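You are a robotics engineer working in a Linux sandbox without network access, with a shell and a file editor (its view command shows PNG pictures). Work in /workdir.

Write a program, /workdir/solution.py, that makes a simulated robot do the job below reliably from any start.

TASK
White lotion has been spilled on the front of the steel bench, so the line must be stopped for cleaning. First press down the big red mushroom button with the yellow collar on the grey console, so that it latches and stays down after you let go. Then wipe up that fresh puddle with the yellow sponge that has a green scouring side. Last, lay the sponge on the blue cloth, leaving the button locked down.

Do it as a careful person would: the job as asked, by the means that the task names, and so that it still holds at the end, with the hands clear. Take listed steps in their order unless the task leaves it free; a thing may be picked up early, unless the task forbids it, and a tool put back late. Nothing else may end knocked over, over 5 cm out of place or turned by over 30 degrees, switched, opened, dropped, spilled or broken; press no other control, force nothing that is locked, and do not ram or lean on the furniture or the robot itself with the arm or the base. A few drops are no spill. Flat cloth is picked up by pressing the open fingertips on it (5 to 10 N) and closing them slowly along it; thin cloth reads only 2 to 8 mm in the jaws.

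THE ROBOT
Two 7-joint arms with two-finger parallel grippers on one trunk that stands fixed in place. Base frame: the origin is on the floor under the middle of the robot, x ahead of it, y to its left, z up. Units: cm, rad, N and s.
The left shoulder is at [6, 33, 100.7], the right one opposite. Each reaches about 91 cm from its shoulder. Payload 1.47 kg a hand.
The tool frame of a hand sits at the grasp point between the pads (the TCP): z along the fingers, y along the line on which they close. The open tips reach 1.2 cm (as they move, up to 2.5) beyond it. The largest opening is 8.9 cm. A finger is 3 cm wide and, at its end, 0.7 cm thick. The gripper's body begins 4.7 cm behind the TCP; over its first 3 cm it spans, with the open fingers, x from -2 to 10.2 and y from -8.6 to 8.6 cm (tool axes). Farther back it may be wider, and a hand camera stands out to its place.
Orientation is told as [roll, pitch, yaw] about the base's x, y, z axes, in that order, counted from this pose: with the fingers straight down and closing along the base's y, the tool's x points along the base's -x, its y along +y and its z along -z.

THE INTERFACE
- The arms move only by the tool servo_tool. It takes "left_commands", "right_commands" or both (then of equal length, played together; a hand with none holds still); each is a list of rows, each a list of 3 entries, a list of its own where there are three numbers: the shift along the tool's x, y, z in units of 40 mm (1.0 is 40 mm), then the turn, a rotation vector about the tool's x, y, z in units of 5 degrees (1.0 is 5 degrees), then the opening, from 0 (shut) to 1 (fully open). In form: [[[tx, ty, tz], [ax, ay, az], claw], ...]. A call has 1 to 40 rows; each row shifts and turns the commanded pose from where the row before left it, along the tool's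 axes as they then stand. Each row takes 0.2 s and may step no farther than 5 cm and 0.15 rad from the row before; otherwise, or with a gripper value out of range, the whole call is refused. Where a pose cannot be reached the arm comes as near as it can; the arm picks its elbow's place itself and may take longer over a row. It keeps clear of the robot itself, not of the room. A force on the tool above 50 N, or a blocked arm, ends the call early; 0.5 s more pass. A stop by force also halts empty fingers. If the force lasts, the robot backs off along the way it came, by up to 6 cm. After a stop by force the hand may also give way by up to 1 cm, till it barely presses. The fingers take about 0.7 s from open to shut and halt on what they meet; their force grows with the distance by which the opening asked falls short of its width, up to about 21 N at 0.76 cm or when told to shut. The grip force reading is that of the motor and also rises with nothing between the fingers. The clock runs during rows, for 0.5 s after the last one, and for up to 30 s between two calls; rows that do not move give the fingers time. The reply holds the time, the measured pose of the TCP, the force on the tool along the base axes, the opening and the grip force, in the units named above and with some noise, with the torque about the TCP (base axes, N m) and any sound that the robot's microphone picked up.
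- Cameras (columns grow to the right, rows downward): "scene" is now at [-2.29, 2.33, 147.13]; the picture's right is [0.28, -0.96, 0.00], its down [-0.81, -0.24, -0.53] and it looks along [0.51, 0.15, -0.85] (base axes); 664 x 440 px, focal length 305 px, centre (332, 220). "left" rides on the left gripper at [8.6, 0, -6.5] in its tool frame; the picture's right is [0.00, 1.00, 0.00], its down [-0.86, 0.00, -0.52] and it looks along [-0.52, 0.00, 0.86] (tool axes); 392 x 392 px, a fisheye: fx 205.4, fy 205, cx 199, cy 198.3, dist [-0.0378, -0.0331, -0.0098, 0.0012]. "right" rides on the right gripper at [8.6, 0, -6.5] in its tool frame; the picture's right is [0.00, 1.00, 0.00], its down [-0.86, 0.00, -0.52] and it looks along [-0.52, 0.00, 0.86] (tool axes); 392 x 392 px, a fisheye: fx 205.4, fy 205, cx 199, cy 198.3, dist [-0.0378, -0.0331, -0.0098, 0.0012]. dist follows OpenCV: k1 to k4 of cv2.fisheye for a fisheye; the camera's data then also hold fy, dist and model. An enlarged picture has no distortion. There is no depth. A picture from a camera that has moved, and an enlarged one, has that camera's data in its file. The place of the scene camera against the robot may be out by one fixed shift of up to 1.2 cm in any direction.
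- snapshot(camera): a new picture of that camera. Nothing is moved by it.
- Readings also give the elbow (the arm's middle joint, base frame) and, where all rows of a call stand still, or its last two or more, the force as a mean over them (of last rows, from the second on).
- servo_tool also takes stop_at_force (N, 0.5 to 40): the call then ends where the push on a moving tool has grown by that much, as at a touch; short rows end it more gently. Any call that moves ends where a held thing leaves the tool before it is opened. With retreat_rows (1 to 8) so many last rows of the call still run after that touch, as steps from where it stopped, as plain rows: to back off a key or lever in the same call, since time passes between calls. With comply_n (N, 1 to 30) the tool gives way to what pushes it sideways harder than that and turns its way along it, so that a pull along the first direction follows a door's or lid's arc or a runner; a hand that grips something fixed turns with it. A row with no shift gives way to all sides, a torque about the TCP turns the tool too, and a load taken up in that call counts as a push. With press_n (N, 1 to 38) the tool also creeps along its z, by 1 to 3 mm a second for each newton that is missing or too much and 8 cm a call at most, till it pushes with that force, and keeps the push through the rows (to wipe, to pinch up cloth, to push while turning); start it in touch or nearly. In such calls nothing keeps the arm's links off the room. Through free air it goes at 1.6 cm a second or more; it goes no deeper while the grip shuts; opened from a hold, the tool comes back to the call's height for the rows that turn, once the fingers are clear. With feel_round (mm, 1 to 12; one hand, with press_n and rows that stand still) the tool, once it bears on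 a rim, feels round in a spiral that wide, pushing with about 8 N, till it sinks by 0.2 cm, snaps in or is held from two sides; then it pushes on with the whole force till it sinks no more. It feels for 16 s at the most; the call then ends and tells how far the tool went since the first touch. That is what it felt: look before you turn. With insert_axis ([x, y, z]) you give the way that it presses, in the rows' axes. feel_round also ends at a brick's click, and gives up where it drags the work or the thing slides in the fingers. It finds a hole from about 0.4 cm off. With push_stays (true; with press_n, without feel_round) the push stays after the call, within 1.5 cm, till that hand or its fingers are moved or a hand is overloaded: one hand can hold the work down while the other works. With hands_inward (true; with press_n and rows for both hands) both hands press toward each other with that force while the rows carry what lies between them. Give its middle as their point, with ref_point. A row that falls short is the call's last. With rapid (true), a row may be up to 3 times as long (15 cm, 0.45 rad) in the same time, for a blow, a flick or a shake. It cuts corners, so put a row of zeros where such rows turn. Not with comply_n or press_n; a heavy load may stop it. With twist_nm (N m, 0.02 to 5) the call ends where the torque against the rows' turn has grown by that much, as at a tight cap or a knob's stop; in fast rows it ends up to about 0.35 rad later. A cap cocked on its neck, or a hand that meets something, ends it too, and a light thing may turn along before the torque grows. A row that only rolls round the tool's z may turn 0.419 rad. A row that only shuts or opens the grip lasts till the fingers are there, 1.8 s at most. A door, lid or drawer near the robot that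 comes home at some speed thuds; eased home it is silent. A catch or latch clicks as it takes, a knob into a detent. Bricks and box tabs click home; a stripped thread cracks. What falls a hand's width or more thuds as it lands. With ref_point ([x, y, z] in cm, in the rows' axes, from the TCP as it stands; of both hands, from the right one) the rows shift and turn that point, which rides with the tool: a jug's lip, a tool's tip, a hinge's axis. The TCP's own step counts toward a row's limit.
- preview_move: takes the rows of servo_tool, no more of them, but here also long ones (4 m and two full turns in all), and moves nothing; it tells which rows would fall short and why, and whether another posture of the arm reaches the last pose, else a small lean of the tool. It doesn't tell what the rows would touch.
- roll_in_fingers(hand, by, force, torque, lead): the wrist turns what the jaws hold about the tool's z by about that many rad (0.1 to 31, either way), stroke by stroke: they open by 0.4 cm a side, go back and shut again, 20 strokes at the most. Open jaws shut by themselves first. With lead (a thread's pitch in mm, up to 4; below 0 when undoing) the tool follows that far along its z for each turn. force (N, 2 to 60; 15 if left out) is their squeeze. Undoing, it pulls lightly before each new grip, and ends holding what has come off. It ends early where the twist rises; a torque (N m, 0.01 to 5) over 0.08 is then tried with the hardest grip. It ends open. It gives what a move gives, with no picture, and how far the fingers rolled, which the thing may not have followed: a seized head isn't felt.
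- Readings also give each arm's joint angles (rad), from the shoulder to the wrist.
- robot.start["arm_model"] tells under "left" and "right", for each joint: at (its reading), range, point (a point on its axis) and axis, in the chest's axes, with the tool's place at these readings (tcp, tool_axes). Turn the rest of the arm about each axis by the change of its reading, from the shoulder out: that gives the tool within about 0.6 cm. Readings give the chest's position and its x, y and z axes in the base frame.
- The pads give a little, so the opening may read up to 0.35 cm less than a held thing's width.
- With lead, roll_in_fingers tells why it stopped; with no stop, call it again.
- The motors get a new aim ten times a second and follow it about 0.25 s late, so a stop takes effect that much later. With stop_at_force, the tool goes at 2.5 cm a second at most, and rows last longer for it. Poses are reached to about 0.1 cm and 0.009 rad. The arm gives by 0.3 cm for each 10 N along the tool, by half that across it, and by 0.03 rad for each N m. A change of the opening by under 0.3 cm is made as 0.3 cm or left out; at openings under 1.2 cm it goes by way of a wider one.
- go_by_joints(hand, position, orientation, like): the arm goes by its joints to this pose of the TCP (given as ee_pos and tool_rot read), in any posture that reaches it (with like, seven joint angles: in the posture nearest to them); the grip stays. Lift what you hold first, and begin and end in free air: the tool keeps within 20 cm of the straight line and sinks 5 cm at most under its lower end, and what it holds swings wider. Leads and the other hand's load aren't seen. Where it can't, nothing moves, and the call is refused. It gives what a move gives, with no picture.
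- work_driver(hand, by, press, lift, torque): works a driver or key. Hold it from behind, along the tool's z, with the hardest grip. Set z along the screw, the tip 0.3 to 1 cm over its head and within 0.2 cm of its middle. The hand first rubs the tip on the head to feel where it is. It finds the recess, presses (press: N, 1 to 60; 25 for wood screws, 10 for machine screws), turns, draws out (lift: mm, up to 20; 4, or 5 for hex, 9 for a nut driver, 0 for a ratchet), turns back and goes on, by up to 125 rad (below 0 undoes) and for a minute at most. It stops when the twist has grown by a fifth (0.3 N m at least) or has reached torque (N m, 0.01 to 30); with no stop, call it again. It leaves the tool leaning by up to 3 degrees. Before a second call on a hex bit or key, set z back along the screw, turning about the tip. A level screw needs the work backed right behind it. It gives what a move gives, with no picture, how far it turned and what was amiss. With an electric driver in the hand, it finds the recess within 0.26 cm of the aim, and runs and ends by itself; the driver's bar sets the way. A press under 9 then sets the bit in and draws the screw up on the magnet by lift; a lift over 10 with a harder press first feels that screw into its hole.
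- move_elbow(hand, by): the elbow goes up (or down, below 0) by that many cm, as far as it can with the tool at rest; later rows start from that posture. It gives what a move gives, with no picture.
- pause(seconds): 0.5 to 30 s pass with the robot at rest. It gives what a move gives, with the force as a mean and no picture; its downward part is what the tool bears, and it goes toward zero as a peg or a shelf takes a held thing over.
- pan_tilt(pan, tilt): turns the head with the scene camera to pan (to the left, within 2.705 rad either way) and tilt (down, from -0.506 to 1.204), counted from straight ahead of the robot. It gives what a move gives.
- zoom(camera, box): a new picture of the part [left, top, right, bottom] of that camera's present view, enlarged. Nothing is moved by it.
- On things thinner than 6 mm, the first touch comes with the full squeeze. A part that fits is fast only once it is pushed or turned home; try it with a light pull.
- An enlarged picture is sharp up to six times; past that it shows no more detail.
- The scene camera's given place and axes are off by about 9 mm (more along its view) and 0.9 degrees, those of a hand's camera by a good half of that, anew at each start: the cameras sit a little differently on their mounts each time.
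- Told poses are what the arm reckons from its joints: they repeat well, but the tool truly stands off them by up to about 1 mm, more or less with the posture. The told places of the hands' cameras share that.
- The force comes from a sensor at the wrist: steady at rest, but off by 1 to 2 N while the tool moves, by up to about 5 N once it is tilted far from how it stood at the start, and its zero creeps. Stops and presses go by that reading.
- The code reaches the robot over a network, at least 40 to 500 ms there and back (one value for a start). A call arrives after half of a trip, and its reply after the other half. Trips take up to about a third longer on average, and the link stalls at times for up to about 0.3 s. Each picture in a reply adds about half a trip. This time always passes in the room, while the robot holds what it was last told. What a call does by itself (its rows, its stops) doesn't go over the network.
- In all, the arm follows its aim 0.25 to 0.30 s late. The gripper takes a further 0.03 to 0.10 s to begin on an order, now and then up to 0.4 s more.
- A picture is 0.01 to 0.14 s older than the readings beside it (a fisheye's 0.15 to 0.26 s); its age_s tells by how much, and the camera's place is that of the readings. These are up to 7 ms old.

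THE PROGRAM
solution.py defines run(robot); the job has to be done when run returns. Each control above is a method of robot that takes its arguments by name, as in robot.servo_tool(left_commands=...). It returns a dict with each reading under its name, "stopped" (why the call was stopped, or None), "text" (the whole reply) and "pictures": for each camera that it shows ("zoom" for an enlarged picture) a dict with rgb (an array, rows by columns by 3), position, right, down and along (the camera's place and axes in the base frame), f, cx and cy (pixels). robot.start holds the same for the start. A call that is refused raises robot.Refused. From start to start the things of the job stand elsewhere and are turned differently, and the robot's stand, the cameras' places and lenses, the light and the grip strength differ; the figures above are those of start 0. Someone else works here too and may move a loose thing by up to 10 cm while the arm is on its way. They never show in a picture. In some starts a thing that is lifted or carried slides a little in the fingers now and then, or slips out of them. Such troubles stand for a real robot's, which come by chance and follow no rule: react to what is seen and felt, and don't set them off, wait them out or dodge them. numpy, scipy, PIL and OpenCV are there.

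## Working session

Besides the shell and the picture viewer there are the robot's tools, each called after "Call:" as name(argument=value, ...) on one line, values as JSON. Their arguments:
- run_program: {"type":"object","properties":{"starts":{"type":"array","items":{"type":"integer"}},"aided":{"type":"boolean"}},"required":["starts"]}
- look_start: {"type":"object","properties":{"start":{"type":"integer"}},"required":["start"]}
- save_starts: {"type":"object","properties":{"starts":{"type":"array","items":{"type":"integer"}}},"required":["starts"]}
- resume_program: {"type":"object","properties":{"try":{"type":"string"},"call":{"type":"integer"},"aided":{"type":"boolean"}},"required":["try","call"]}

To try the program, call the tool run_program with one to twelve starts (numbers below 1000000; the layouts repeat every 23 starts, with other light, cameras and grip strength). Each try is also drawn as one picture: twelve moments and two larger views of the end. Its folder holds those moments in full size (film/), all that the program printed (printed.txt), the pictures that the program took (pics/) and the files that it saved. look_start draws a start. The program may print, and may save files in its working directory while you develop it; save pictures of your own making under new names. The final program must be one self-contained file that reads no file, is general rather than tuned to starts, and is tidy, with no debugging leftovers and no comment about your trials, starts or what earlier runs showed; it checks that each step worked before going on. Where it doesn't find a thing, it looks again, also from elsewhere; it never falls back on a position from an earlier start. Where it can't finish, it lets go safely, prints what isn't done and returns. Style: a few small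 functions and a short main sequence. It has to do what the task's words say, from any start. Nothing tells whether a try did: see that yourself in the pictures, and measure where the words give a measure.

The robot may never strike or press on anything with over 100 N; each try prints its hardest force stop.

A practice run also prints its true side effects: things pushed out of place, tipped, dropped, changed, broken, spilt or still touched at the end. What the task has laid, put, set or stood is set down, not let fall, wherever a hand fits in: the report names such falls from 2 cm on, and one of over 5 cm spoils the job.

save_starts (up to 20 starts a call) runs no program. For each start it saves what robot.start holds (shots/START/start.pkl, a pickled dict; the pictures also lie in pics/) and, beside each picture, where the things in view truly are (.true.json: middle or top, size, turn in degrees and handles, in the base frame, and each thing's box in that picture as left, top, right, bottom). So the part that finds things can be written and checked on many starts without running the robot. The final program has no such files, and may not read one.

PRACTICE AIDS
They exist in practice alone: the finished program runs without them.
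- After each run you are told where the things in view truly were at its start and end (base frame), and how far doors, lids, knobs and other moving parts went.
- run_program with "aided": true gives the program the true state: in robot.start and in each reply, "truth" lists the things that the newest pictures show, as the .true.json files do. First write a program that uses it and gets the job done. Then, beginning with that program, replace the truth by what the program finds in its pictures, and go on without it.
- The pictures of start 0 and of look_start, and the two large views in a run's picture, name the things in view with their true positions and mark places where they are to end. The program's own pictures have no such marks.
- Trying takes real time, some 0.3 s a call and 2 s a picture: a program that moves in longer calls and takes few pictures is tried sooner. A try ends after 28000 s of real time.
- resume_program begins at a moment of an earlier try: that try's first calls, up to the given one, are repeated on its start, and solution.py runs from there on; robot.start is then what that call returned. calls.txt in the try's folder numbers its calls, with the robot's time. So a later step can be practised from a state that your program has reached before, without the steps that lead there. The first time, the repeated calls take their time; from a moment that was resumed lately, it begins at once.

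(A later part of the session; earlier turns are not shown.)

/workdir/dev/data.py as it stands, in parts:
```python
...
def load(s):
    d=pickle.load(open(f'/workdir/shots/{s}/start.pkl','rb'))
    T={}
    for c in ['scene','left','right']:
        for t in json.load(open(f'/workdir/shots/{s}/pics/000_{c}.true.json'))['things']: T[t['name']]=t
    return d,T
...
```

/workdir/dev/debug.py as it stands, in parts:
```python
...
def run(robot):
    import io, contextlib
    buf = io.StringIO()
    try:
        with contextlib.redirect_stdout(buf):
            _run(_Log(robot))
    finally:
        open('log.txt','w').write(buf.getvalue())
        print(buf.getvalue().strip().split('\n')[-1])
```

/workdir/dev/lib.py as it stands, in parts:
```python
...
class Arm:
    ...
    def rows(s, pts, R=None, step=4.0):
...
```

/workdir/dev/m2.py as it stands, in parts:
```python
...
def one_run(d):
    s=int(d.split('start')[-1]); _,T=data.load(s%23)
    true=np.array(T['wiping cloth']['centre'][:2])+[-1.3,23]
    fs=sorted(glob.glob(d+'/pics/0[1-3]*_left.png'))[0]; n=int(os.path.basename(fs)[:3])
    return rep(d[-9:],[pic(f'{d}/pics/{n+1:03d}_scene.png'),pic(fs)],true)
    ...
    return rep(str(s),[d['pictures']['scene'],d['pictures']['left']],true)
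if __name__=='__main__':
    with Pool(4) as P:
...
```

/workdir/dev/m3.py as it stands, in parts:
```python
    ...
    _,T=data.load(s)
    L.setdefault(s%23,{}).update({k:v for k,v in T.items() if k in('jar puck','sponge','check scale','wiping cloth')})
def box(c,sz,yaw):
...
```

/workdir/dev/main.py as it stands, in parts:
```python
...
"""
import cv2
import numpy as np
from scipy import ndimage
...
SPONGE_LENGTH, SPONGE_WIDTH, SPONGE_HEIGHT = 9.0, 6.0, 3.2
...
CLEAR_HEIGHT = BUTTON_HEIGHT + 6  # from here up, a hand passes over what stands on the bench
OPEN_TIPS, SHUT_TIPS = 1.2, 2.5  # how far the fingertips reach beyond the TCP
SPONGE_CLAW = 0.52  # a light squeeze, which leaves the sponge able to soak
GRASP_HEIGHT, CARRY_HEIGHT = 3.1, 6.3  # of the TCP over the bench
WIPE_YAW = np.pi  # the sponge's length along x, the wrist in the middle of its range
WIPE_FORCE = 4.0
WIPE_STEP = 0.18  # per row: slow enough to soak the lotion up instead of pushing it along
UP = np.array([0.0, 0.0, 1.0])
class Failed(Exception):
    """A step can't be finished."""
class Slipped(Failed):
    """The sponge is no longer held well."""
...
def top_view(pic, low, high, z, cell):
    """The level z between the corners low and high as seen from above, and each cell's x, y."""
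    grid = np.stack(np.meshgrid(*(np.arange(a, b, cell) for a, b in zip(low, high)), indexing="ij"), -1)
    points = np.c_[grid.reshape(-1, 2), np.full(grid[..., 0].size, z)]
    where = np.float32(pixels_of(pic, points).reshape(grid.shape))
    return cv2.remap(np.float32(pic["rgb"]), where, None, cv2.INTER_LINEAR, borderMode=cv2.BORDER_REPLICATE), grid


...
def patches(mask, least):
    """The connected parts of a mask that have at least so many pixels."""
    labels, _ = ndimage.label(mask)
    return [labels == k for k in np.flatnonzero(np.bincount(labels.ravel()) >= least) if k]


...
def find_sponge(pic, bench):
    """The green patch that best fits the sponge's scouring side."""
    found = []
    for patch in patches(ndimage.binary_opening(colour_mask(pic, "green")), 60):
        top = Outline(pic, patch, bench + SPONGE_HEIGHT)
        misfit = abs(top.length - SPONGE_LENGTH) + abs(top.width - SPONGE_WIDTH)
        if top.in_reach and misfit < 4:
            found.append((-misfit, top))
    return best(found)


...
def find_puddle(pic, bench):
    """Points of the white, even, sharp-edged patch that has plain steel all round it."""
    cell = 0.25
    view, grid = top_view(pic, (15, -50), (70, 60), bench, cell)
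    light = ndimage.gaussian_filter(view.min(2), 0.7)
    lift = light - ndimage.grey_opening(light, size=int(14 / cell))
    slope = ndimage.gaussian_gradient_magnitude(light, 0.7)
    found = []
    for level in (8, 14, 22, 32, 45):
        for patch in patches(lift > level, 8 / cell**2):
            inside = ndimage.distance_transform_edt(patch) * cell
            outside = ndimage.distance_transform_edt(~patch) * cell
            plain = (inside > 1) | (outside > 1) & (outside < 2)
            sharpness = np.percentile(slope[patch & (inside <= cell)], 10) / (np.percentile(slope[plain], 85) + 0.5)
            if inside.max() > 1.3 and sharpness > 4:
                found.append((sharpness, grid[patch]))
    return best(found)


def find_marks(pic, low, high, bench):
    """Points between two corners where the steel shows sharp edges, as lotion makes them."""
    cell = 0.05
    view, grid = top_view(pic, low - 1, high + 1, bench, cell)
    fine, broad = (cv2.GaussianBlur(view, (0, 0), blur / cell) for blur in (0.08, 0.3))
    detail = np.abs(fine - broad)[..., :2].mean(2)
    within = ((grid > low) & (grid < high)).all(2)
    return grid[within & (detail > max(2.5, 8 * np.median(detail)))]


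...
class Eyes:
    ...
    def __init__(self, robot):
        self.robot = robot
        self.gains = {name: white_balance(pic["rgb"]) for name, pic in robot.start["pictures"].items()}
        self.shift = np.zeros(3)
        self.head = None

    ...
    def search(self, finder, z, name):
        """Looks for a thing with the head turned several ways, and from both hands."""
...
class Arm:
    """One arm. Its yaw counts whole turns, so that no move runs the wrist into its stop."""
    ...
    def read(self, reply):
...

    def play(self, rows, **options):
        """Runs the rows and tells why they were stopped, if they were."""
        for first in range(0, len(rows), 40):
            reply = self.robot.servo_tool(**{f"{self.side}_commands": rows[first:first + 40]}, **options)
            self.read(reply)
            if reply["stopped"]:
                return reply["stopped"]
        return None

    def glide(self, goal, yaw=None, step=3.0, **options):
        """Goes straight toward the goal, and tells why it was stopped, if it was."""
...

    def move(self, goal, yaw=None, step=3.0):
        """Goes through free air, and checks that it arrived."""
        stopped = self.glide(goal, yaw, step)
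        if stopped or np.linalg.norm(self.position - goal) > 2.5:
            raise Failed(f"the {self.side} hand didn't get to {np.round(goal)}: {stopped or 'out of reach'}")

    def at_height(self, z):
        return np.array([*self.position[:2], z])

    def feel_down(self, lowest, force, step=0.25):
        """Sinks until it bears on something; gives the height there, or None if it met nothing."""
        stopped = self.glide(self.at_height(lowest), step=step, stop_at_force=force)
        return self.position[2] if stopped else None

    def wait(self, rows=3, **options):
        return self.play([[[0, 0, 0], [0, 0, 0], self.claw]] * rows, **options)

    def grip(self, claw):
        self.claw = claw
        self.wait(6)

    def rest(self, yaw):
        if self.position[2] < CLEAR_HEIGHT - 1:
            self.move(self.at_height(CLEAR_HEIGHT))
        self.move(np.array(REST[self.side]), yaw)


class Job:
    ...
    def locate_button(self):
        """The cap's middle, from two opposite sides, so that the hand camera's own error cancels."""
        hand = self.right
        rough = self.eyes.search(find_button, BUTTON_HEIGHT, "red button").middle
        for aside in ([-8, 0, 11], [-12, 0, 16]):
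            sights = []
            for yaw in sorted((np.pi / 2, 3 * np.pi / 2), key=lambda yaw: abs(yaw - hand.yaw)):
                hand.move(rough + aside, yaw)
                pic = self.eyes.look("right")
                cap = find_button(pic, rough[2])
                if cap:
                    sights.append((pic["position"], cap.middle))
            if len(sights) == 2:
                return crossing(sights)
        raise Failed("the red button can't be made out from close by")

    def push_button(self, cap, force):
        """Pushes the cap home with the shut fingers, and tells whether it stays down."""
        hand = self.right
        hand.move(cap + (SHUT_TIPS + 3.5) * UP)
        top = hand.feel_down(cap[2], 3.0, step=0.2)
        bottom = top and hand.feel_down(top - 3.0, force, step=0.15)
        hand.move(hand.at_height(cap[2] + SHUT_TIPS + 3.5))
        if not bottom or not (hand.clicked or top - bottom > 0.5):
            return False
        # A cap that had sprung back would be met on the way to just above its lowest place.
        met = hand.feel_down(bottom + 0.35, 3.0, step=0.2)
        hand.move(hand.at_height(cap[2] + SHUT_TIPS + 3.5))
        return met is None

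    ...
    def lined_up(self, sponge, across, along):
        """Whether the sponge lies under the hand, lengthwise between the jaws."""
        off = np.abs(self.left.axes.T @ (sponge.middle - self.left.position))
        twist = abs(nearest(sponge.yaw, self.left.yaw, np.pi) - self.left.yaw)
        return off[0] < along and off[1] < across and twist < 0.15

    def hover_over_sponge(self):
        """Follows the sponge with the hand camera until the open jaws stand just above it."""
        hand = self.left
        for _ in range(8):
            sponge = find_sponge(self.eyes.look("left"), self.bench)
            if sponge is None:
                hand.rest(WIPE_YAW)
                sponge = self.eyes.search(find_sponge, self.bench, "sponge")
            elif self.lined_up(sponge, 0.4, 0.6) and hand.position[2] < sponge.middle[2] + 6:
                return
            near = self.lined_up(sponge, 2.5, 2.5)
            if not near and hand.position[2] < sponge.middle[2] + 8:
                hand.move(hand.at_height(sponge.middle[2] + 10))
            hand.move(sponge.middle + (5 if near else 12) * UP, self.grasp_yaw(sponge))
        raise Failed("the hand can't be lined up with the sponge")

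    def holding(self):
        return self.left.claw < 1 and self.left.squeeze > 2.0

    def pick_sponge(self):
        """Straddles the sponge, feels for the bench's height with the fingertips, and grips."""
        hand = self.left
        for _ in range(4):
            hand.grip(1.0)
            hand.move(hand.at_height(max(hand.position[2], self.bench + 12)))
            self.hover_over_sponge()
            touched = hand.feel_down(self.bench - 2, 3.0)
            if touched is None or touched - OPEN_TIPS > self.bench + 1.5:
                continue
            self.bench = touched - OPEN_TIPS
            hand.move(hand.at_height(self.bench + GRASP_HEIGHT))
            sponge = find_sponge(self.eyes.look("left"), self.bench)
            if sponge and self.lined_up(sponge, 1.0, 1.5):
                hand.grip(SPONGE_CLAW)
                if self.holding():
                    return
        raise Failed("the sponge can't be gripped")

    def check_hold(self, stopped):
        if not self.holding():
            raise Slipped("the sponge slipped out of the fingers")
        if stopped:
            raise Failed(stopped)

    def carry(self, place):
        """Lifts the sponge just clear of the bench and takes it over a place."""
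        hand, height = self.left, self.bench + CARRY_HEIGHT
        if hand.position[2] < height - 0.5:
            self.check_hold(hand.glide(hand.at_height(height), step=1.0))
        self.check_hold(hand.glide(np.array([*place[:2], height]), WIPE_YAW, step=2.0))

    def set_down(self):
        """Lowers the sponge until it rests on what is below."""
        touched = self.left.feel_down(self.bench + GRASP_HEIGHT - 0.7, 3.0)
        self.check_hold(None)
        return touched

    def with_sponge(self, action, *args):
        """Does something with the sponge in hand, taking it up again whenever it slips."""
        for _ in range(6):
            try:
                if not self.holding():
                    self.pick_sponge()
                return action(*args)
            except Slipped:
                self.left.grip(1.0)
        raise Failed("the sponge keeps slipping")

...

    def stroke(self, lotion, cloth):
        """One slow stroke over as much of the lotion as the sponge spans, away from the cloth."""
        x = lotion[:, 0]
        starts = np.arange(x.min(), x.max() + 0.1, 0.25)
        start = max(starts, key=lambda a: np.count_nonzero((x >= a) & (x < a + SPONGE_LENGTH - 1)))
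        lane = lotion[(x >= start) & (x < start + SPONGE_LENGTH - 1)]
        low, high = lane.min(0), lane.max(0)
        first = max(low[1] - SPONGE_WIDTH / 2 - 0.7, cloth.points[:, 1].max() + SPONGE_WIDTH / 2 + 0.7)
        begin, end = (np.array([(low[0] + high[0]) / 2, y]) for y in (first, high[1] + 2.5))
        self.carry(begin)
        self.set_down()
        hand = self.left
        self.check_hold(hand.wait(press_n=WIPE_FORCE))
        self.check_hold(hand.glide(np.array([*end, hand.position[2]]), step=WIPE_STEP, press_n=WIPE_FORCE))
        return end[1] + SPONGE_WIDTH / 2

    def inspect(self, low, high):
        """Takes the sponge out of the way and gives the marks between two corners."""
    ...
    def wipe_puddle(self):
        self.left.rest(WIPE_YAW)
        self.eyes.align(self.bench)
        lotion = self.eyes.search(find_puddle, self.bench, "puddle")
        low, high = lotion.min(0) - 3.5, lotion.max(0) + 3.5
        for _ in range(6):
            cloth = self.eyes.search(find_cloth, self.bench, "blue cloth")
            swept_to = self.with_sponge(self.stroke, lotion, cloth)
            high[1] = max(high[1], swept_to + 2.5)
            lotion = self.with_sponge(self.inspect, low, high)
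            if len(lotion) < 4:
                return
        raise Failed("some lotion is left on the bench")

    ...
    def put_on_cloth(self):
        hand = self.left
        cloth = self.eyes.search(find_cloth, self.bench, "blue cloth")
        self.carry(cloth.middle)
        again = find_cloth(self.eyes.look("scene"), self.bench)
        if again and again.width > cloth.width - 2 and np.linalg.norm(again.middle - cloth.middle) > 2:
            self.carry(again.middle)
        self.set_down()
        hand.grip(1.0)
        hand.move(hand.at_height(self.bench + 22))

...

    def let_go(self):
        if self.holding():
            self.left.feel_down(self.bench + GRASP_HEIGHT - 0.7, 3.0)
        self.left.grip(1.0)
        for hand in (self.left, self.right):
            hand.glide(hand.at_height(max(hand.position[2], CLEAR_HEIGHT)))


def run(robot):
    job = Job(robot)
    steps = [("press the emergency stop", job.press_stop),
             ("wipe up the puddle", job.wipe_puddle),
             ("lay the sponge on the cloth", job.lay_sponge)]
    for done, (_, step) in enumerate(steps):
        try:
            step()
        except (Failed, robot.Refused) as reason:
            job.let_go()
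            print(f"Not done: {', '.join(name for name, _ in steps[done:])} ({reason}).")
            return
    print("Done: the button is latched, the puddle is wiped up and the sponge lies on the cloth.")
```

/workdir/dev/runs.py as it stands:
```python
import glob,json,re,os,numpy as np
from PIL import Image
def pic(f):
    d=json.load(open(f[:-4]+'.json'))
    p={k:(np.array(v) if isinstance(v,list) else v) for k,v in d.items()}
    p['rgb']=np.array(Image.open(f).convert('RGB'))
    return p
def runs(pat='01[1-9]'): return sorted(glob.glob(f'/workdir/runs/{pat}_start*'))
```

View /workdir/dev/a.png

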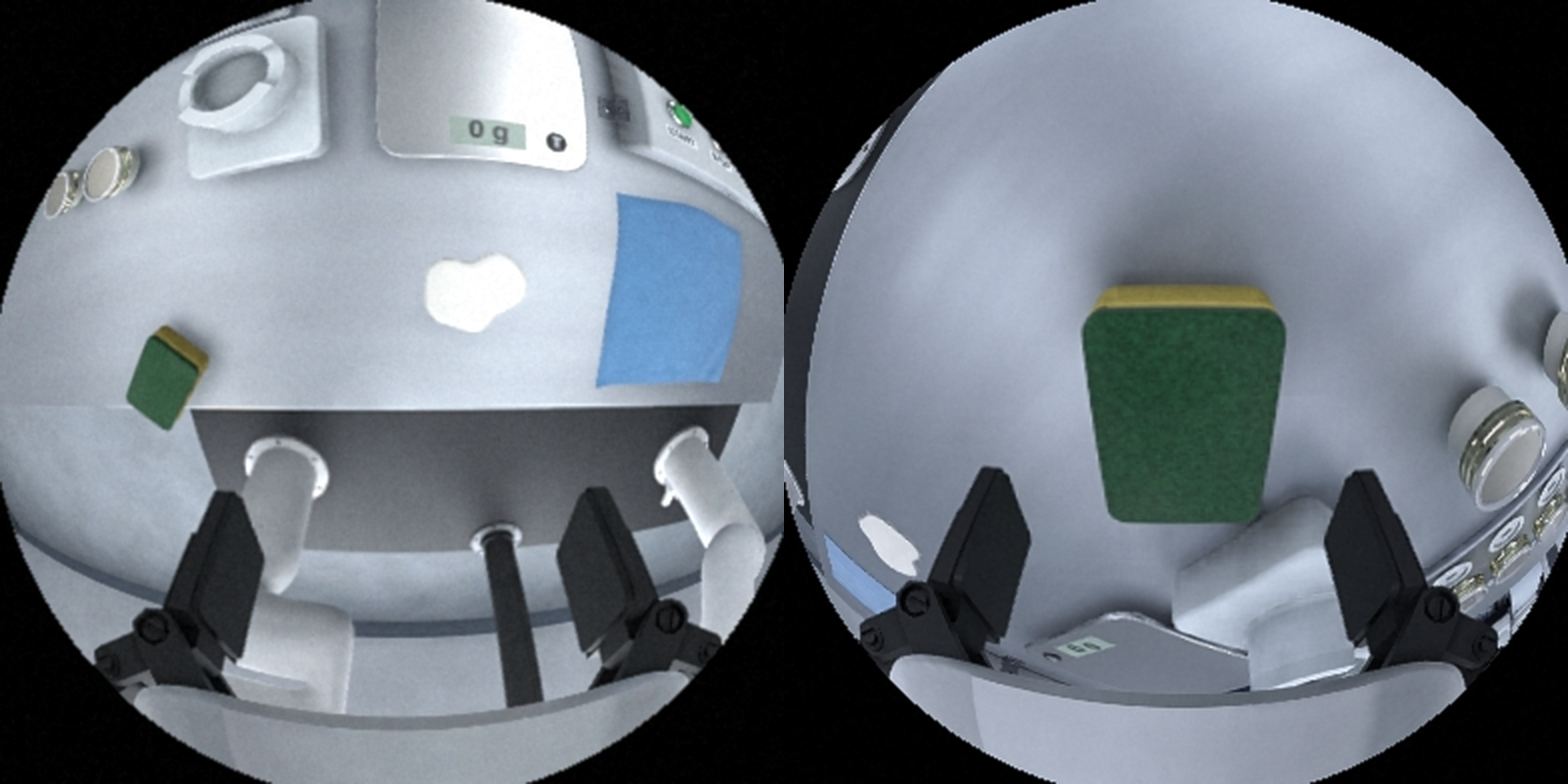

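View /workdir/runs/011_start22/film.png

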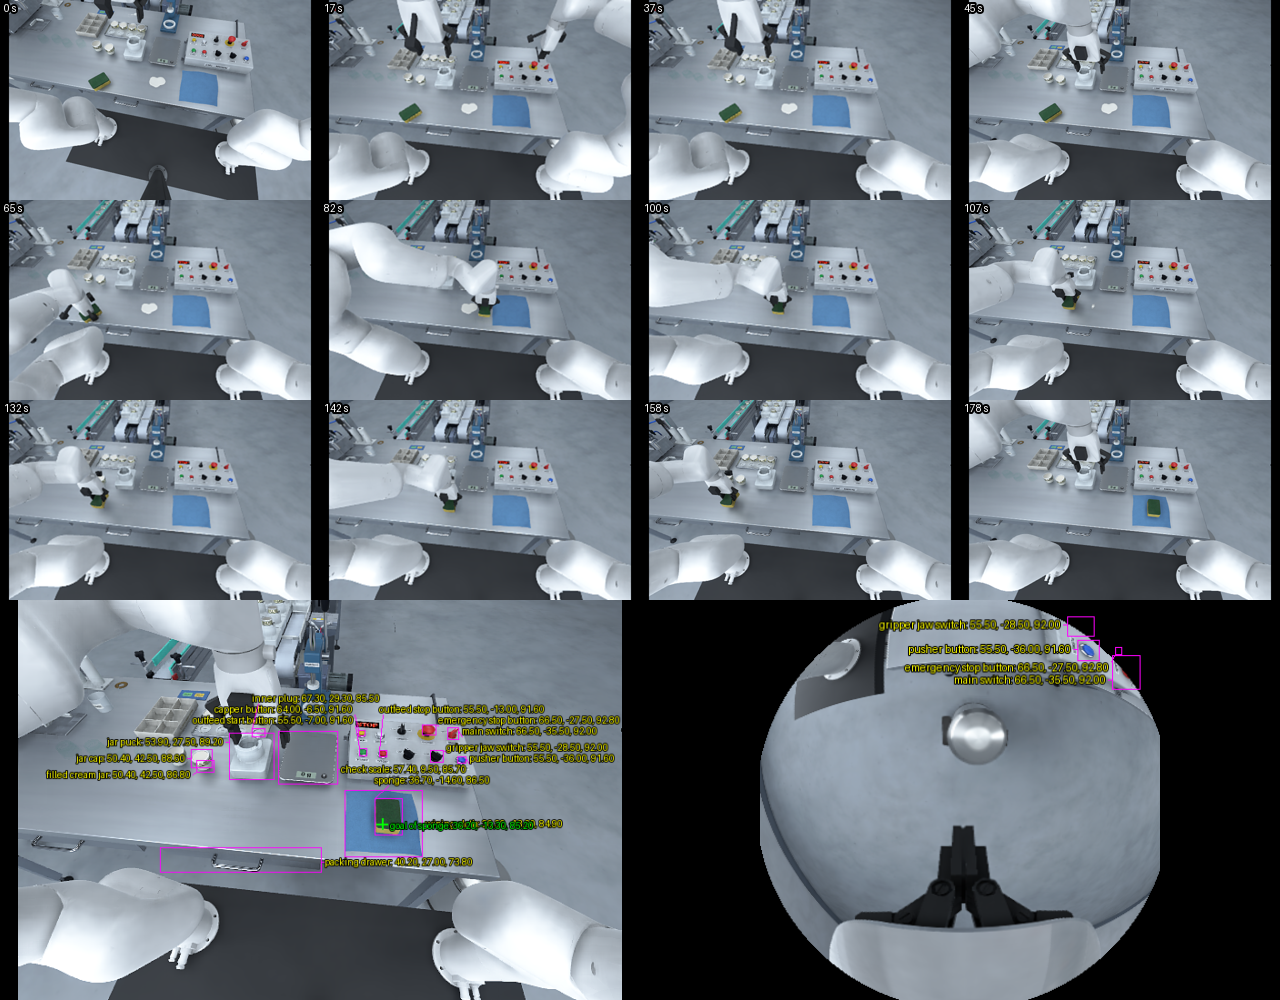

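```bash
cd /workdir && cp dev/main.py dev/main_v1.py && python3 - <<'E'
p='dev/main.py'; s=open(p).read()
def rep(a,b):
    global s
    assert s.count(a)==1,(s.count(a),a)
    s=s.replace(a,b)

rep('''        misfit = abs(top.length - SPONGE_LENGTH) + abs(top.width - SPONGE_WIDTH)
        if top.in_reach and misfit < 4:''','''        misfit = abs(top.length / SPONGE_LENGTH - 1) + abs(top.width / SPONGE_WIDTH - 1)
        if top.in_reach and misfit < 0.85:''')

rep('''            inside = ndimage.distance_transform_edt(patch) * cell
            outside = ndimage.distance_transform_edt(~patch) * cell
            plain = (inside > 1) | (outside > 1) & (outside < 2)
            sharpness = np.percentile(slope[patch & (inside <= cell)], 10) / (np.percentile(slope[plain], 85) + 0.5)
            if inside.max() > 1.3 and sharpness > 4:
                found.append((sharpness, grid[patch]))
''','''            inside, outside = (ndimage.distance_transform_edt(part) * cell for part in (patch, ~patch))
            edge, ring = patch & (inside <= cell), (outside > 1) & (outside < 2)
            sharpness = np.percentile(slope[edge], 10) / (np.percentile(slope[(inside > 1) | ring], 85) + 0.5)
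            evenness = np.percentile(light[ring], 20) / (np.percentile(light[ring], 80) + 1)
            whole = np.count_nonzero(patch[4:-4, 4:-4]) == np.count_nonzero(patch)
            if whole and inside.max() > 1.3 and sharpness > 4 and evenness > 0.7:
                found.append((sharpness, grid[patch]))
''')

rep('''    """Points between two corners where the steel shows sharp edges, as lotion makes them."""
    cell = 0.05
    view, grid = top_view(pic, low - 1, high + 1, bench, cell)
    fine, broad = (cv2.GaussianBlur(view, (0, 0), blur / cell) for blur in (0.08, 0.3))
    detail = np.abs(fine - broad)[..., :2].mean(2)
    within = ((grid > low) & (grid < high)).all(2)
    return grid[within & (detail > max(2.5, 8 * np.median(detail)))]
''','''    """Points of the sharp, light marks that lotion has left on the steel between two corners."""
    cell = 0.05
    view, grid = top_view(pic, low - 1, high + 1, bench, cell)
    fine, broad = (cv2.GaussianBlur(view[..., :2].mean(2), (0, 0), blur / cell) for blur in (0.1, 0.4))
    lift = fine - broad
    within = ((grid > low) & (grid < high)).all(2)
    marks = patches(within & (lift > max(4, 10 * np.median(np.abs(lift)))), 0.03 / cell**2)
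    return grid[np.any(marks, axis=0)] if marks else None
''')

rep('''    def play(self, rows, **options):
        """Runs the rows and tells why they were stopped, if they were."""
        for first in range(0, len(rows), 40):
            reply = self.robot.servo_tool(**{f"{self.side}_commands": rows[first:first + 40]}, **options)
            self.read(reply)
            if reply["stopped"]:
''','''    def holding(self):
        return self.claw == SPONGE_CLAW and self.squeeze > 2.0

    def play(self, rows, **options):
        """Runs the rows and tells why they were stopped, if they were."""
        for first in range(0, len(rows), 40):
            held = self.holding()
            reply = self.robot.servo_tool(**{f"{self.side}_commands": rows[first:first + 40]}, **options)
            self.read(reply)
            if held and not self.holding():
                raise Slipped("the sponge slipped out of the fingers")
            if reply["stopped"]:
''')
rep('''    def move(self, goal, yaw=None, step=3.0):
        """Goes through free air, and checks that it arrived."""
        stopped = self.glide(goal, yaw, step)
''','''    def move(self, goal, yaw=None, **options):
        """Goes straight to the goal, and checks that it arrived."""
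        stopped = self.glide(goal, yaw, **options)
''')
rep('''    def feel_down(self''','''    def rise_to(self, z, **options):
        if self.position[2] < z - 0.5:
            self.move(self.at_height(z), **options)

    def feel_down(self''')
rep('''        if self.position[2] < CLEAR_HEIGHT - 1:
            self.move(self.at_height(CLEAR_HEIGHT))
''','''        self.rise_to(CLEAR_HEIGHT)
''')
rep('''        hand = self.right
        hand.move(cap + (SHUT_TIPS + 3.5) * UP)
''','''        hand, above = self.right, cap + (SHUT_TIPS + 3.5) * UP
        hand.move(above)
''')
s=s.replace("hand.move(hand.at_height(cap[2] + SHUT_TIPS + 3.5))","hand.rise_to(above[2])")
rep('''            if not near and hand.position[2] < sponge.middle[2] + 8:
                hand.move(hand.at_height(sponge.middle[2] + 10))
''','''            if not near:
                hand.rise_to(sponge.middle[2] + 9)
''')
rep('''    def holding(self):
        return self.left.claw < 1 and self.left.squeeze > 2.0

''','')
rep('''            hand.move(hand.at_height(max(hand.position[2], self.bench + 12)))
''','''            hand.rise_to(self.bench + 12)
''')
rep("self.lined_up(sponge, 1.0, 1.5)","self.lined_up(sponge, 2.0, 2.2)")
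rep('''                if self.holding():
                    return
''','''                if hand.holding():
                    return
''')
a=s.index("    def check_hold(self"); b=s.index("    def with_sponge(")
s=s[:a]+'''    def carry(self, place):
        """Lifts the sponge just clear of the bench and takes it over a place."""
        height = self.bench + CARRY_HEIGHT
        self.left.rise_to(height, step=1.0)
        self.left.move(np.array([*place[:2], height]), WIPE_YAW, step=2.0)

    def set_down(self):
        """Lowers the sponge until it rests on what is below."""
        if self.left.feel_down(self.bench + OPEN_TIPS, 3.0) is None:
            raise Failed("there is nothing under the sponge to rest it on")

'''+s[b:]
rep('''                if not self.holding():
                    self.pick_sponge()''','''                if not self.left.holding():
                    self.pick_sponge()''')
rep('''        self.check_hold(hand.wait(press_n=WIPE_FORCE))
        self.check_hold(hand.glide(np.array([*end, hand.position[2]]), step=WIPE_STEP, press_n=WIPE_FORCE))
''','''        hand.wait(press_n=WIPE_FORCE)
        if abs(hand.position[2] - self.bench - GRASP_HEIGHT) > 0.9:
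            raise Slipped("the sponge has slid in the fingers")
        hand.move(np.array([*end, hand.position[2]]), step=WIPE_STEP, press_n=WIPE_FORCE)
''')
rep('''    def stroke(self, lotion, cloth):
''','''    def stroke(self, lotion, cloth_edge):
''')
rep('''        first = max(low[1] - SPONGE_WIDTH / 2 - 0.7, cloth.points[:, 1].max() + SPONGE_WIDTH / 2 + 0.7)
''','''        margin = SPONGE_WIDTH / 2 + 0.7
        first = max(low[1] - margin, cloth_edge + margin)
''')
rep('''            cloth = self.eyes.search(find_cloth, self.bench, "blue cloth")
            swept_to = self.with_sponge(self.stroke, lotion, cloth)
            high[1] = max(high[1], swept_to + 2.5)
            lotion = self.with_sponge(self.inspect, low, high)
            if len(lotion) < 4:
''','''            cloth_edge = self.eyes.search(find_cloth, self.bench, "blue cloth").points[:, 1].max()
            swept_to = self.with_sponge(self.stroke, lotion, cloth_edge)
            low[1], high[1] = max(low[1], cloth_edge + 2), max(high[1], swept_to + 2.5)
            lotion = self.with_sponge(self.inspect, low, high)
            if lotion is None:
''')
rep("        hand.move(hand.at_height(self.bench + 22))","        hand.rise_to(self.bench + 22)")
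a=s.index("    def let_go(self):")
s=s[:a]+'''    def let_go(self):
        """Sets down what is held and lifts both hands clear."""
        with suppress(Slipped):
            if self.left.holding():
                self.set_down()
        self.left.grip(1.0)
        self.left.rise_to(CLEAR_HEIGHT)
        self.right.rise_to(CLEAR_HEIGHT)


def attempt(step, refusal):
    """Runs a step and tells whether it worked."""
    try:
        step()
    except (Failed, refusal) as reason:
        print(f"Stopped: {reason}.")
        return False
    return True


def run(robot):
    job = Job(robot)
    pressed = attempt(job.press_stop, robot.Refused)
    wiped = pressed and attempt(job.wipe_puddle, robot.Refused)
    laid = (wiped or job.left.holding()) and attempt(job.lay_sponge, robot.Refused)
    if not laid:
        attempt(job.let_go, robot.Refused)
    steps = {"latch the button": pressed, "wipe up the puddle": wiped, "lay the sponge on the cloth": laid}
    for name, done in steps.items():
        print(f"{'Done' if done else 'Not done'}: {name}.")
'''
rep('import cv2\n','from contextlib import suppress\n\nimport cv2\n')
open(p,'w').write(s)

p='dev/debug.py'; s=open(p).read()
rep("print(buf.getvalue().strip().split('\\n')[-1])","print(' '.join(l for l in buf.getvalue().split('\\n') if l.startswith(('Stopped','Not done','INJ'))) or 'all done')")
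open(p,'w').write(s)
E
cat > dev/m4.py <<'E'
import sys; sys.path.insert(0,'dev')
from runs import *; from main import *; import data
from multiprocessing import Pool
def rep(name,pics,true):
    out=[]
    for p in pics:
        r=find_puddle(p,85.0)
        out.append('none' if r is None else 'ok' if np.linalg.norm(r.mean(0)-true)<4.5 and np.abs(np.ptp(r,axis=0)-[7.2,8.8]).max()<1.2 else f'BAD{np.round(r.mean(0))}{np.ptp(r,axis=0)}')
    return name,out
def true(s):
    _,T=data.load(s%23); return np.array(T['wiping cloth']['centre'][:2])+[-1.3,23]
def one_run(d):
    fs=sorted(glob.glob(d+'/pics/0[1-3]*_left.png'))[0]; n=int(os.path.basename(fs)[:3])
    return rep(d[-9:],[pic(f'{d}/pics/{n+k:03d}_scene.png') for k in (1,)]+[pic(fs)],true(int(d.split('start')[-1])))
def one_start(s):
    d,T=data.load(s)
    return rep(str(s),[d['pictures']['scene'],d['pictures']['left']],true(s))
if __name__=='__main__':
    from collections import Counter
    with Pool(2) as P:
        for R in (P.map(one_run,runs()),P.map(one_start,data.STARTS)):
            print(Counter(o[0] for _,o in R),Counter(o[1] for _,o in R),[n for n,o in R if o[0]!='ok'])
E
python3 dev/m4.py; grep -hE "carry" runs/01[12]*/log.txt | grep -oE " g[0-9.]+" | sort -t g -k2 -n | sed -n '1,3p;$p'
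```

```text
Counter({'ok': 18}) Counter({'ok': 17, 'none': 1}) []
Counter({'ok': 100}) Counter({'ok': 81, 'none': 19}) []
 g5.1
 g5.2
 g5.3
 g7.0
```

```bash
cd /workdir && cat > dev/inject.py <<'E'


# ======== development only: made-up faults, to exercise the recovery paths
_rng = np.random.default_rng(1)
_fired = set()
def _once(k):
    if k in _fired: return False
    _fired.add(k); print('INJ', k); return True
def _callers(): return [fr.name for fr in _tb.extract_stack()]
_play = Arm.play
_count = {}
def _play2(self, rows, **o):
    c = _callers()
    if self.holding() and 'carry' in c and 'rise_to' not in c and len(rows) > 6:
        key = 'stroke' if 'stroke' in c else 'inspect' if 'inspect' in c else 'cloth'
        if _once('drop in ' + key):
            k = int(len(rows) * _rng.uniform(0.3, 0.8))
            rows = [[r[0], r[1], 1.0 if k <= i < k + 2 else r[2]] for i, r in enumerate(rows)] + [[[0,0,0],[0,0,0],self.claw]] * 3
    return _play(self, rows, **o)
Arm.play = _play2
def _fake(name, where, times):
    f = globals()[name]
    def w(*a):
        r = f(*a)
        if r is not None and where in _callers() and _count.setdefault(name, 0) < times:
            _count[name] += 1
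            if _once('stale ' + name):
                a = _rng.uniform(0, 2*np.pi); _count[name+'d'] = np.array([np.cos(a)*5, np.sin(a)*8, 0])
            r.middle = r.middle + _count[name+'d']; r.yaw += 0.5
            print('          > faked', r.middle)
        return r
    globals()[name] = w
_fake('find_sponge', 'hover_over_sponge', 2)
_fake('find_cloth', 'put_on_cloth', 3)
_run2 = run
def run(robot):
    global _rng
    _rng = np.random.default_rng(int(robot.start['pictures']['scene']['rgb'].sum()))
    _run2(robot)
E
cat dev/main.py dev/debug.py dev/inject.py > solution.py
```

```text
(no output)
```

Call:
run_program(starts=[101,112,113])

```text
start 101: the program ran to its end; ended at 267 s after 123 calls; force stops 0; side effects: none; picture: runs/013_start101/film.png
truly, at the start (base frame, cm): emergency stop button middle [71.5, -27.5, 93.6], slid to 0.0 (shut 0.0, open 0.8); sponge middle [42.0, 37.2, 86.4]; wiping cloth middle [41.3, -13.2, 84.9], its own corners [[30.6, -3.5, 85.1], [31.4, -23.2, 84.9], [51.3, -22.5, 84.9], [50.5, -2.8, 85.0]], 100% lying open; outfeed start button middle [60.5, -7.0, 91.6], slid to -0.0 (shut 0.0, open 0.3); jar puck middle [66.1, 27.5, 89.2], turned -87.0 degrees; packing drawer middle [45.2, 27.0, 73.8], slid to 0.0 (shut 0.0, open 34.0); outfeed stop button middle [60.5, -13.0, 91.6], slid to -0.0 (shut 0.0, open 0.3); check scale middle [69.5, 9.5, 85.7], turned -90.0 degrees; pusher button middle [60.5, -36.0, 91.6], slid to -0.0 (shut 0.0, open 0.3); capper button middle [69.0, -6.5, 91.6], slid to -0.0 (shut 0.0, open 0.3); jar cap middle [62.6, 42.5, 88.6], turned -50.0 degrees
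truly, at the end (base frame, cm): emergency stop button middle [71.5, -27.5, 92.8], slid to 0.8 (shut 0.0, open 0.8); sponge middle [41.9, -13.8, 86.5]; wiping cloth middle [41.3, -13.6, 84.9], its own corners [[30.7, -3.9, 85.0], [31.4, -23.6, 84.9], [51.2, -23.0, 84.9], [50.4, -3.2, 85.0]], 100% lying open; check scale tare button middle [60.9, 4.0, 86.7], slid to -0.0 (shut 0.0, open 0.2); pusher button middle [60.5, -36.0, 91.6], slid to -0.0 (shut 0.0, open 0.3); outfeed start button middle [60.5, -7.0, 91.6], slid to -0.0 (shut 0.0, open 0.3); jar puck middle [66.1, 27.5, 89.2], turned -87.0 degrees; packing drawer middle [45.2, 27.0, 73.8], slid to 0.0 (shut 0.0, open 34.0); gripper jaw switch middle [60.5, -28.5, 92.0], turned to 0.0 degrees (shut 0.0, open 90.0); check scale middle [69.5, 9.5, 85.7], turned -90.0 degrees; outfeed stop button middle [60.5, -13.0, 91.6], slid to -0.0 (shut 0.0, open 0.3); jar cap middle [62.6, 42.5, 88.6], turned -50.0 degrees; capper button middle [69.0, -6.5, 91.6], slid to -0.0 (shut 0.0, open 0.3)
truly, parts that move: emergency stop button slides from 0 (shut) to 8 (open) mm: 0 at the start, 0 to 8 on the way, 8 at the end; outfeed start button slides from 0 (shut) to 3 (open) mm: -0 at the start, -0 to -0 on the way, -0 at the end; packing drawer slides from 0 (shut) to 340 (open) mm: 0 at the start, 0 to 0 on the way, 0 at the end; outfeed stop button slides from 0 (shut) to 3 (open) mm: -0 at the start, -0 to -0 on the way, -0 at the end; pusher button slides from 0 (shut) to 3 (open) mm: -0 at the start, -0 to -0 on the way, -0 at the end; capper button slides from 0 (shut) to 3 (open) mm: -0 at the start, -0 to -0 on the way, -0 at the end; gripper jaw switch turns from 0 (shut) to 90 (open) degrees: 0 at the start,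 0 to 0 on the way, 0 at the end; gripper lift switch turns from 0 (shut) to 90 (open) degrees: 0 at the start, 0 to 0 on the way, 0 at the end
INJ stale find_sponge INJ drop in stroke INJ drop in inspect INJ stale find_cloth INJ drop in cloth

start 112: the program ran to its end; ended at 302 s after 128 calls; force stops 0; side effects: none; picture: runs/013_start112/film.png
truly, at the start (base frame, cm): emergency stop button middle [66.5, -22.5, 93.6], slid to 0.0 (shut 0.0, open 0.8); sponge middle [37.5, 35.6, 86.4]; wiping cloth middle [36.3, -8.2, 84.9], its own corners [[25.6, 1.5, 85.1], [26.4, -18.2, 84.9], [46.3, -17.5, 84.9], [45.5, 2.2, 85.0]], 100% lying open; check scale tare button middle [52.9, 20.4, 86.7], slid to -0.0 (shut 0.0, open 0.2); outfeed start button middle [55.5, -2.0, 91.6], slid to -0.0 (shut 0.0, open 0.3); pusher button middle [55.5, -31.0, 91.6], slid to -0.0 (shut 0.0, open 0.3); check scale middle [61.5, 25.9, 85.7], turned -90.0 degrees; outfeed stop button middle [55.5, -8.0, 91.6], slid to -0.0 (shut 0.0, open 0.3); capper button middle [64.0, -1.5, 91.6], slid to -0.0 (shut 0.0, open 0.3); packing drawer middle [40.2, 32.0, 73.8], slid to 0.0 (shut 0.0, open 34.0); gripper jaw switch middle [55.5, -23.5, 92.0], turned to 0.0 degrees (shut 0.0, open 90.0); jar puck middle [58.0, 43.9, 89.2], turned -87.0 degrees; main switch middle [66.5, -30.5, 92.0], turned to 90.0 degrees (shut 0.0, open 90.0); counter reset button middle [64.0, -7.5, 91.6], slid to -0.0 (shut 0.0, open 0.3); gripper lift switch middle [55.5, -15.5, 92.0], turned to 0.0 degrees (shut 0.0, open 90.0)
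truly, at the end (base frame, cm): emergency stop button middle [66.5, -22.5, 92.8], slid to 0.8 (shut 0.0, open 0.8); sponge middle [36.7, -8.6, 86.5]; wiping cloth middle [36.3, -8.0, 84.9], its own corners [[25.7, 1.7, 85.0], [26.5, -18.0, 84.9], [46.3, -17.3, 84.9], [45.5, 2.4, 85.0]], 100% lying open; check scale tare button middle [52.9, 20.4, 86.7], slid to -0.0 (shut 0.0, open 0.2); outfeed start button middle [55.5, -2.0, 91.6], slid to -0.0 (shut 0.0, open 0.3); outfeed stop button middle [55.5, -8.0, 91.6], slid to -0.0 (shut 0.0, open 0.3); pusher button middle [55.5, -31.0, 91.6], slid to -0.0 (shut 0.0, open 0.3); check scale middle [61.5, 25.9, 85.7], turned -90.0 degrees; capper button middle [64.0, -1.5, 91.6], slid to -0.0 (shut 0.0, open 0.3); packing drawer middle [40.2, 32.0, 73.8], slid to 0.0 (shut 0.0, open 34.0); counter reset button middle [64.0, -7.5, 91.6], slid to -0.0 (shut 0.0, open 0.3); gripper lift switch middle [55.5, -15.5, 92.0], turned to 0.0 degrees (shut 0.0, open 90.0); gripper jaw switch middle [55.5, -23.5, 92.0], turned to 0.0 degrees (shut 0.0, open 90.0); jar puck middle [58.0, 43.9, 89.2], turned -87.0 degrees; main switch middle [66.5, -30.5, 92.0], turned to 90.0 degrees (shut 0.0, open 90.0); press lever middle [80.5, 12.2, 115.0], turned to -0.0 degrees (shut 0.0, open 90.0)
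truly, parts that move: emergency stop button slides from 0 (shut) to 8 (open) mm: 0 at the start, 0 to 8 on the way, 8 at the end; check scale tare button slides from 0 (shut) to 2 (open) mm: -0 at the start, -0 to -0 on the way, -0 at the end; outfeed start button slides from 0 (shut) to 3 (open) mm: -0 at the start, -0 to -0 on the way, -0 at the end; pusher button slides from 0 (shut) to 3 (open) mm: -0 at the start, -0 to -0 on the way, -0 at the end; outfeed stop button slides from 0 (shut) to 3 (open) mm: -0 at the start, -0 to -0 on the way, -0 at the end; capper button slides from 0 (shut) to 3 (open) mm: -0 at the start, -0 to -0 on the way, -0 at the end; packing drawer slides from 0 (shut) to 340 (open) mm: 0 at the start, 0 to 0 on the way, 0 at the end; gripper jaw switch turns from 0 (shut) to 90 (open) degrees: 0 at the start, 0 to 0 on the way, 0 at the end
INJ stale find_sponge INJ drop in stroke INJ drop in inspect INJ stale find_cloth INJ drop in cloth

start 113: the program ran to its end; ended at 221 s after 102 calls; force stops 0; side effects: none; picture: runs/013_start113/film.png
truly, at the start (base frame, cm): emergency stop button middle [71.5, -32.5, 93.6], slid to 0.0 (shut 0.0, open 0.8); sponge middle [33.6, 24.9, 86.4]; wiping cloth middle [41.3, -18.2, 84.9], its own corners [[30.6, -8.5, 85.1], [31.4, -28.2, 84.9], [51.3, -27.5, 84.9], [50.5, -7.8, 85.0]], 100% lying open; outfeed start button middle [60.5, -12.0, 91.6], slid to -0.0 (shut 0.0, open 0.3); check scale middle [66.5, 13.5, 85.7], turned -90.0 degrees
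truly, at the end (base frame, cm): emergency stop button middle [71.5, -32.5, 92.8], slid to 0.8 (shut 0.0, open 0.8); sponge middle [41.6, 6.3, 86.4]; wiping cloth middle [41.3, -18.2, 84.9], its own corners [[30.6, -8.5, 85.1], [31.4, -28.2, 84.9], [51.3, -27.5, 84.9], [50.5, -7.8, 85.0]], 100% lying open; gripper lift switch middle [60.5, -25.5, 92.0], turned to 0.0 degrees (shut 0.0, open 90.0); gripper jaw switch middle [60.5, -33.5, 92.0], turned to 0.0 degrees (shut 0.0, open 90.0); pusher button middle [60.5, -41.0, 91.6], slid to -0.0 (shut 0.0, open 0.3); outfeed speed dial middle [71.5, -24.5, 92.0], turned to 60.0 degrees (shut 0.0, open 120.0); main switch middle [71.5, -40.5, 92.0], turned to 90.0 degrees (shut 0.0, open 90.0)
truly, parts that move: emergency stop button slides from 0 (shut) to 8 (open) mm: 0 at the start, 0 to 8 on the way, 8 at the end; outfeed start button slides from 0 (shut) to 3 (open) mm: -0 at the start, -0 to -0 on the way, -0 at the end; pusher button slides from 0 (shut) to 3 (open) mm: -0 at the start, -0 to -0 on the way, -0 at the end; gripper jaw switch turns from 0 (shut) to 90 (open) degrees: 0 at the start, 0 to 0 on the way, 0 at the end; main switch turns from 0 (shut) to 90 (open) degrees: 90 at the start, 90 to 90 on the way, 90 at the end; gripper lift switch turns from 0 (shut) to 90 (open) degrees: 0 at the start, 0 to 0 on the way, 0 at the end; outfeed speed dial turns from 0 (shut) to 120 (open) degrees: 60 at the start, 60 to 60 on the way, 60 at the end; outfeed stop button slides from 0 (shut) to 3 (open) mm: -0 at the start, -0 to -0 on the way, -0 at the end
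INJ stale find_sponge INJ drop in stroke INJ drop in inspect INJ stale find_cloth INJ drop in cloth Stopped: the left hand didn't get to [ 43. -25. 100.]: out of reach. Stopped: the left hand didn't get to [ 43. -26. 100.]: out of reach. Not done: lay the sponge on the cloth.
```

Call:
save_starts(starts=[200,201,202,203,204,205,206,207,208,209,210,211,212,213,214,215,216,217,218,219])

```text
shots/200: start.pkl, pics/000_scene.true.json, pics/000_right.true.json, pics/000_left.true.json
shots/201: start.pkl, pics/000_scene.true.json, pics/000_right.true.json, pics/000_left.true.json
shots/202: start.pkl, pics/000_scene.true.json, pics/000_right.true.json, pics/000_left.true.json
shots/203: start.pkl, pics/000_scene.true.json, pics/000_right.true.json, pics/000_left.true.json
shots/204: start.pkl, pics/000_scene.true.json, pics/000_right.true.json, pics/000_left.true.json
shots/205: start.pkl, pics/000_scene.true.json, pics/000_right.true.json, pics/000_left.true.json
shots/206: start.pkl, pics/000_scene.true.json, pics/000_right.true.json, pics/000_left.true.json
shots/207: start.pkl, pics/000_scene.true.json, pics/000_right.true.json, pics/000_left.true.json
shots/208: start.pkl, pics/000_scene.true.json, pics/000_right.true.json, pics/000_left.true.json
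shots/209: start.pkl, pics/000_scene.true.json, pics/000_right.true.json, pics/000_left.true.json
shots/210: start.pkl, pics/000_scene.true.json, pics/000_right.true.json, pics/000_left.true.json
shots/211: start.pkl, pics/000_scene.true.json, pics/000_right.true.json, pics/000_left.true.json
shots/212: start.pkl, pics/000_scene.true.json, pics/000_right.true.json, pics/000_left.true.json
shots/213: start.pkl, pics/000_scene.true.json, pics/000_right.true.json, pics/000_left.true.json
shots/214: start.pkl, pics/000_scene.true.json, pics/000_right.true.json, pics/000_left.true.json
shots/215: start.pkl, pics/000_scene.true.json, pics/000_right.true.json, pics/000_left.true.json
shots/216: start.pkl, pics/000_scene.true.json, pics/000_right.true.json, pics/000_left.true.json
shots/217: start.pkl, pics/000_scene.true.json, pics/000_right.true.json, pics/000_left.true.json
shots/218: start.pkl, pics/000_scene.true.json, pics/000_right.true.json, pics/000_left.true.json
shots/219: start.pkl, pics/000_scene.true.json, pics/000_right.true.json, pics/000_left.true.json
```

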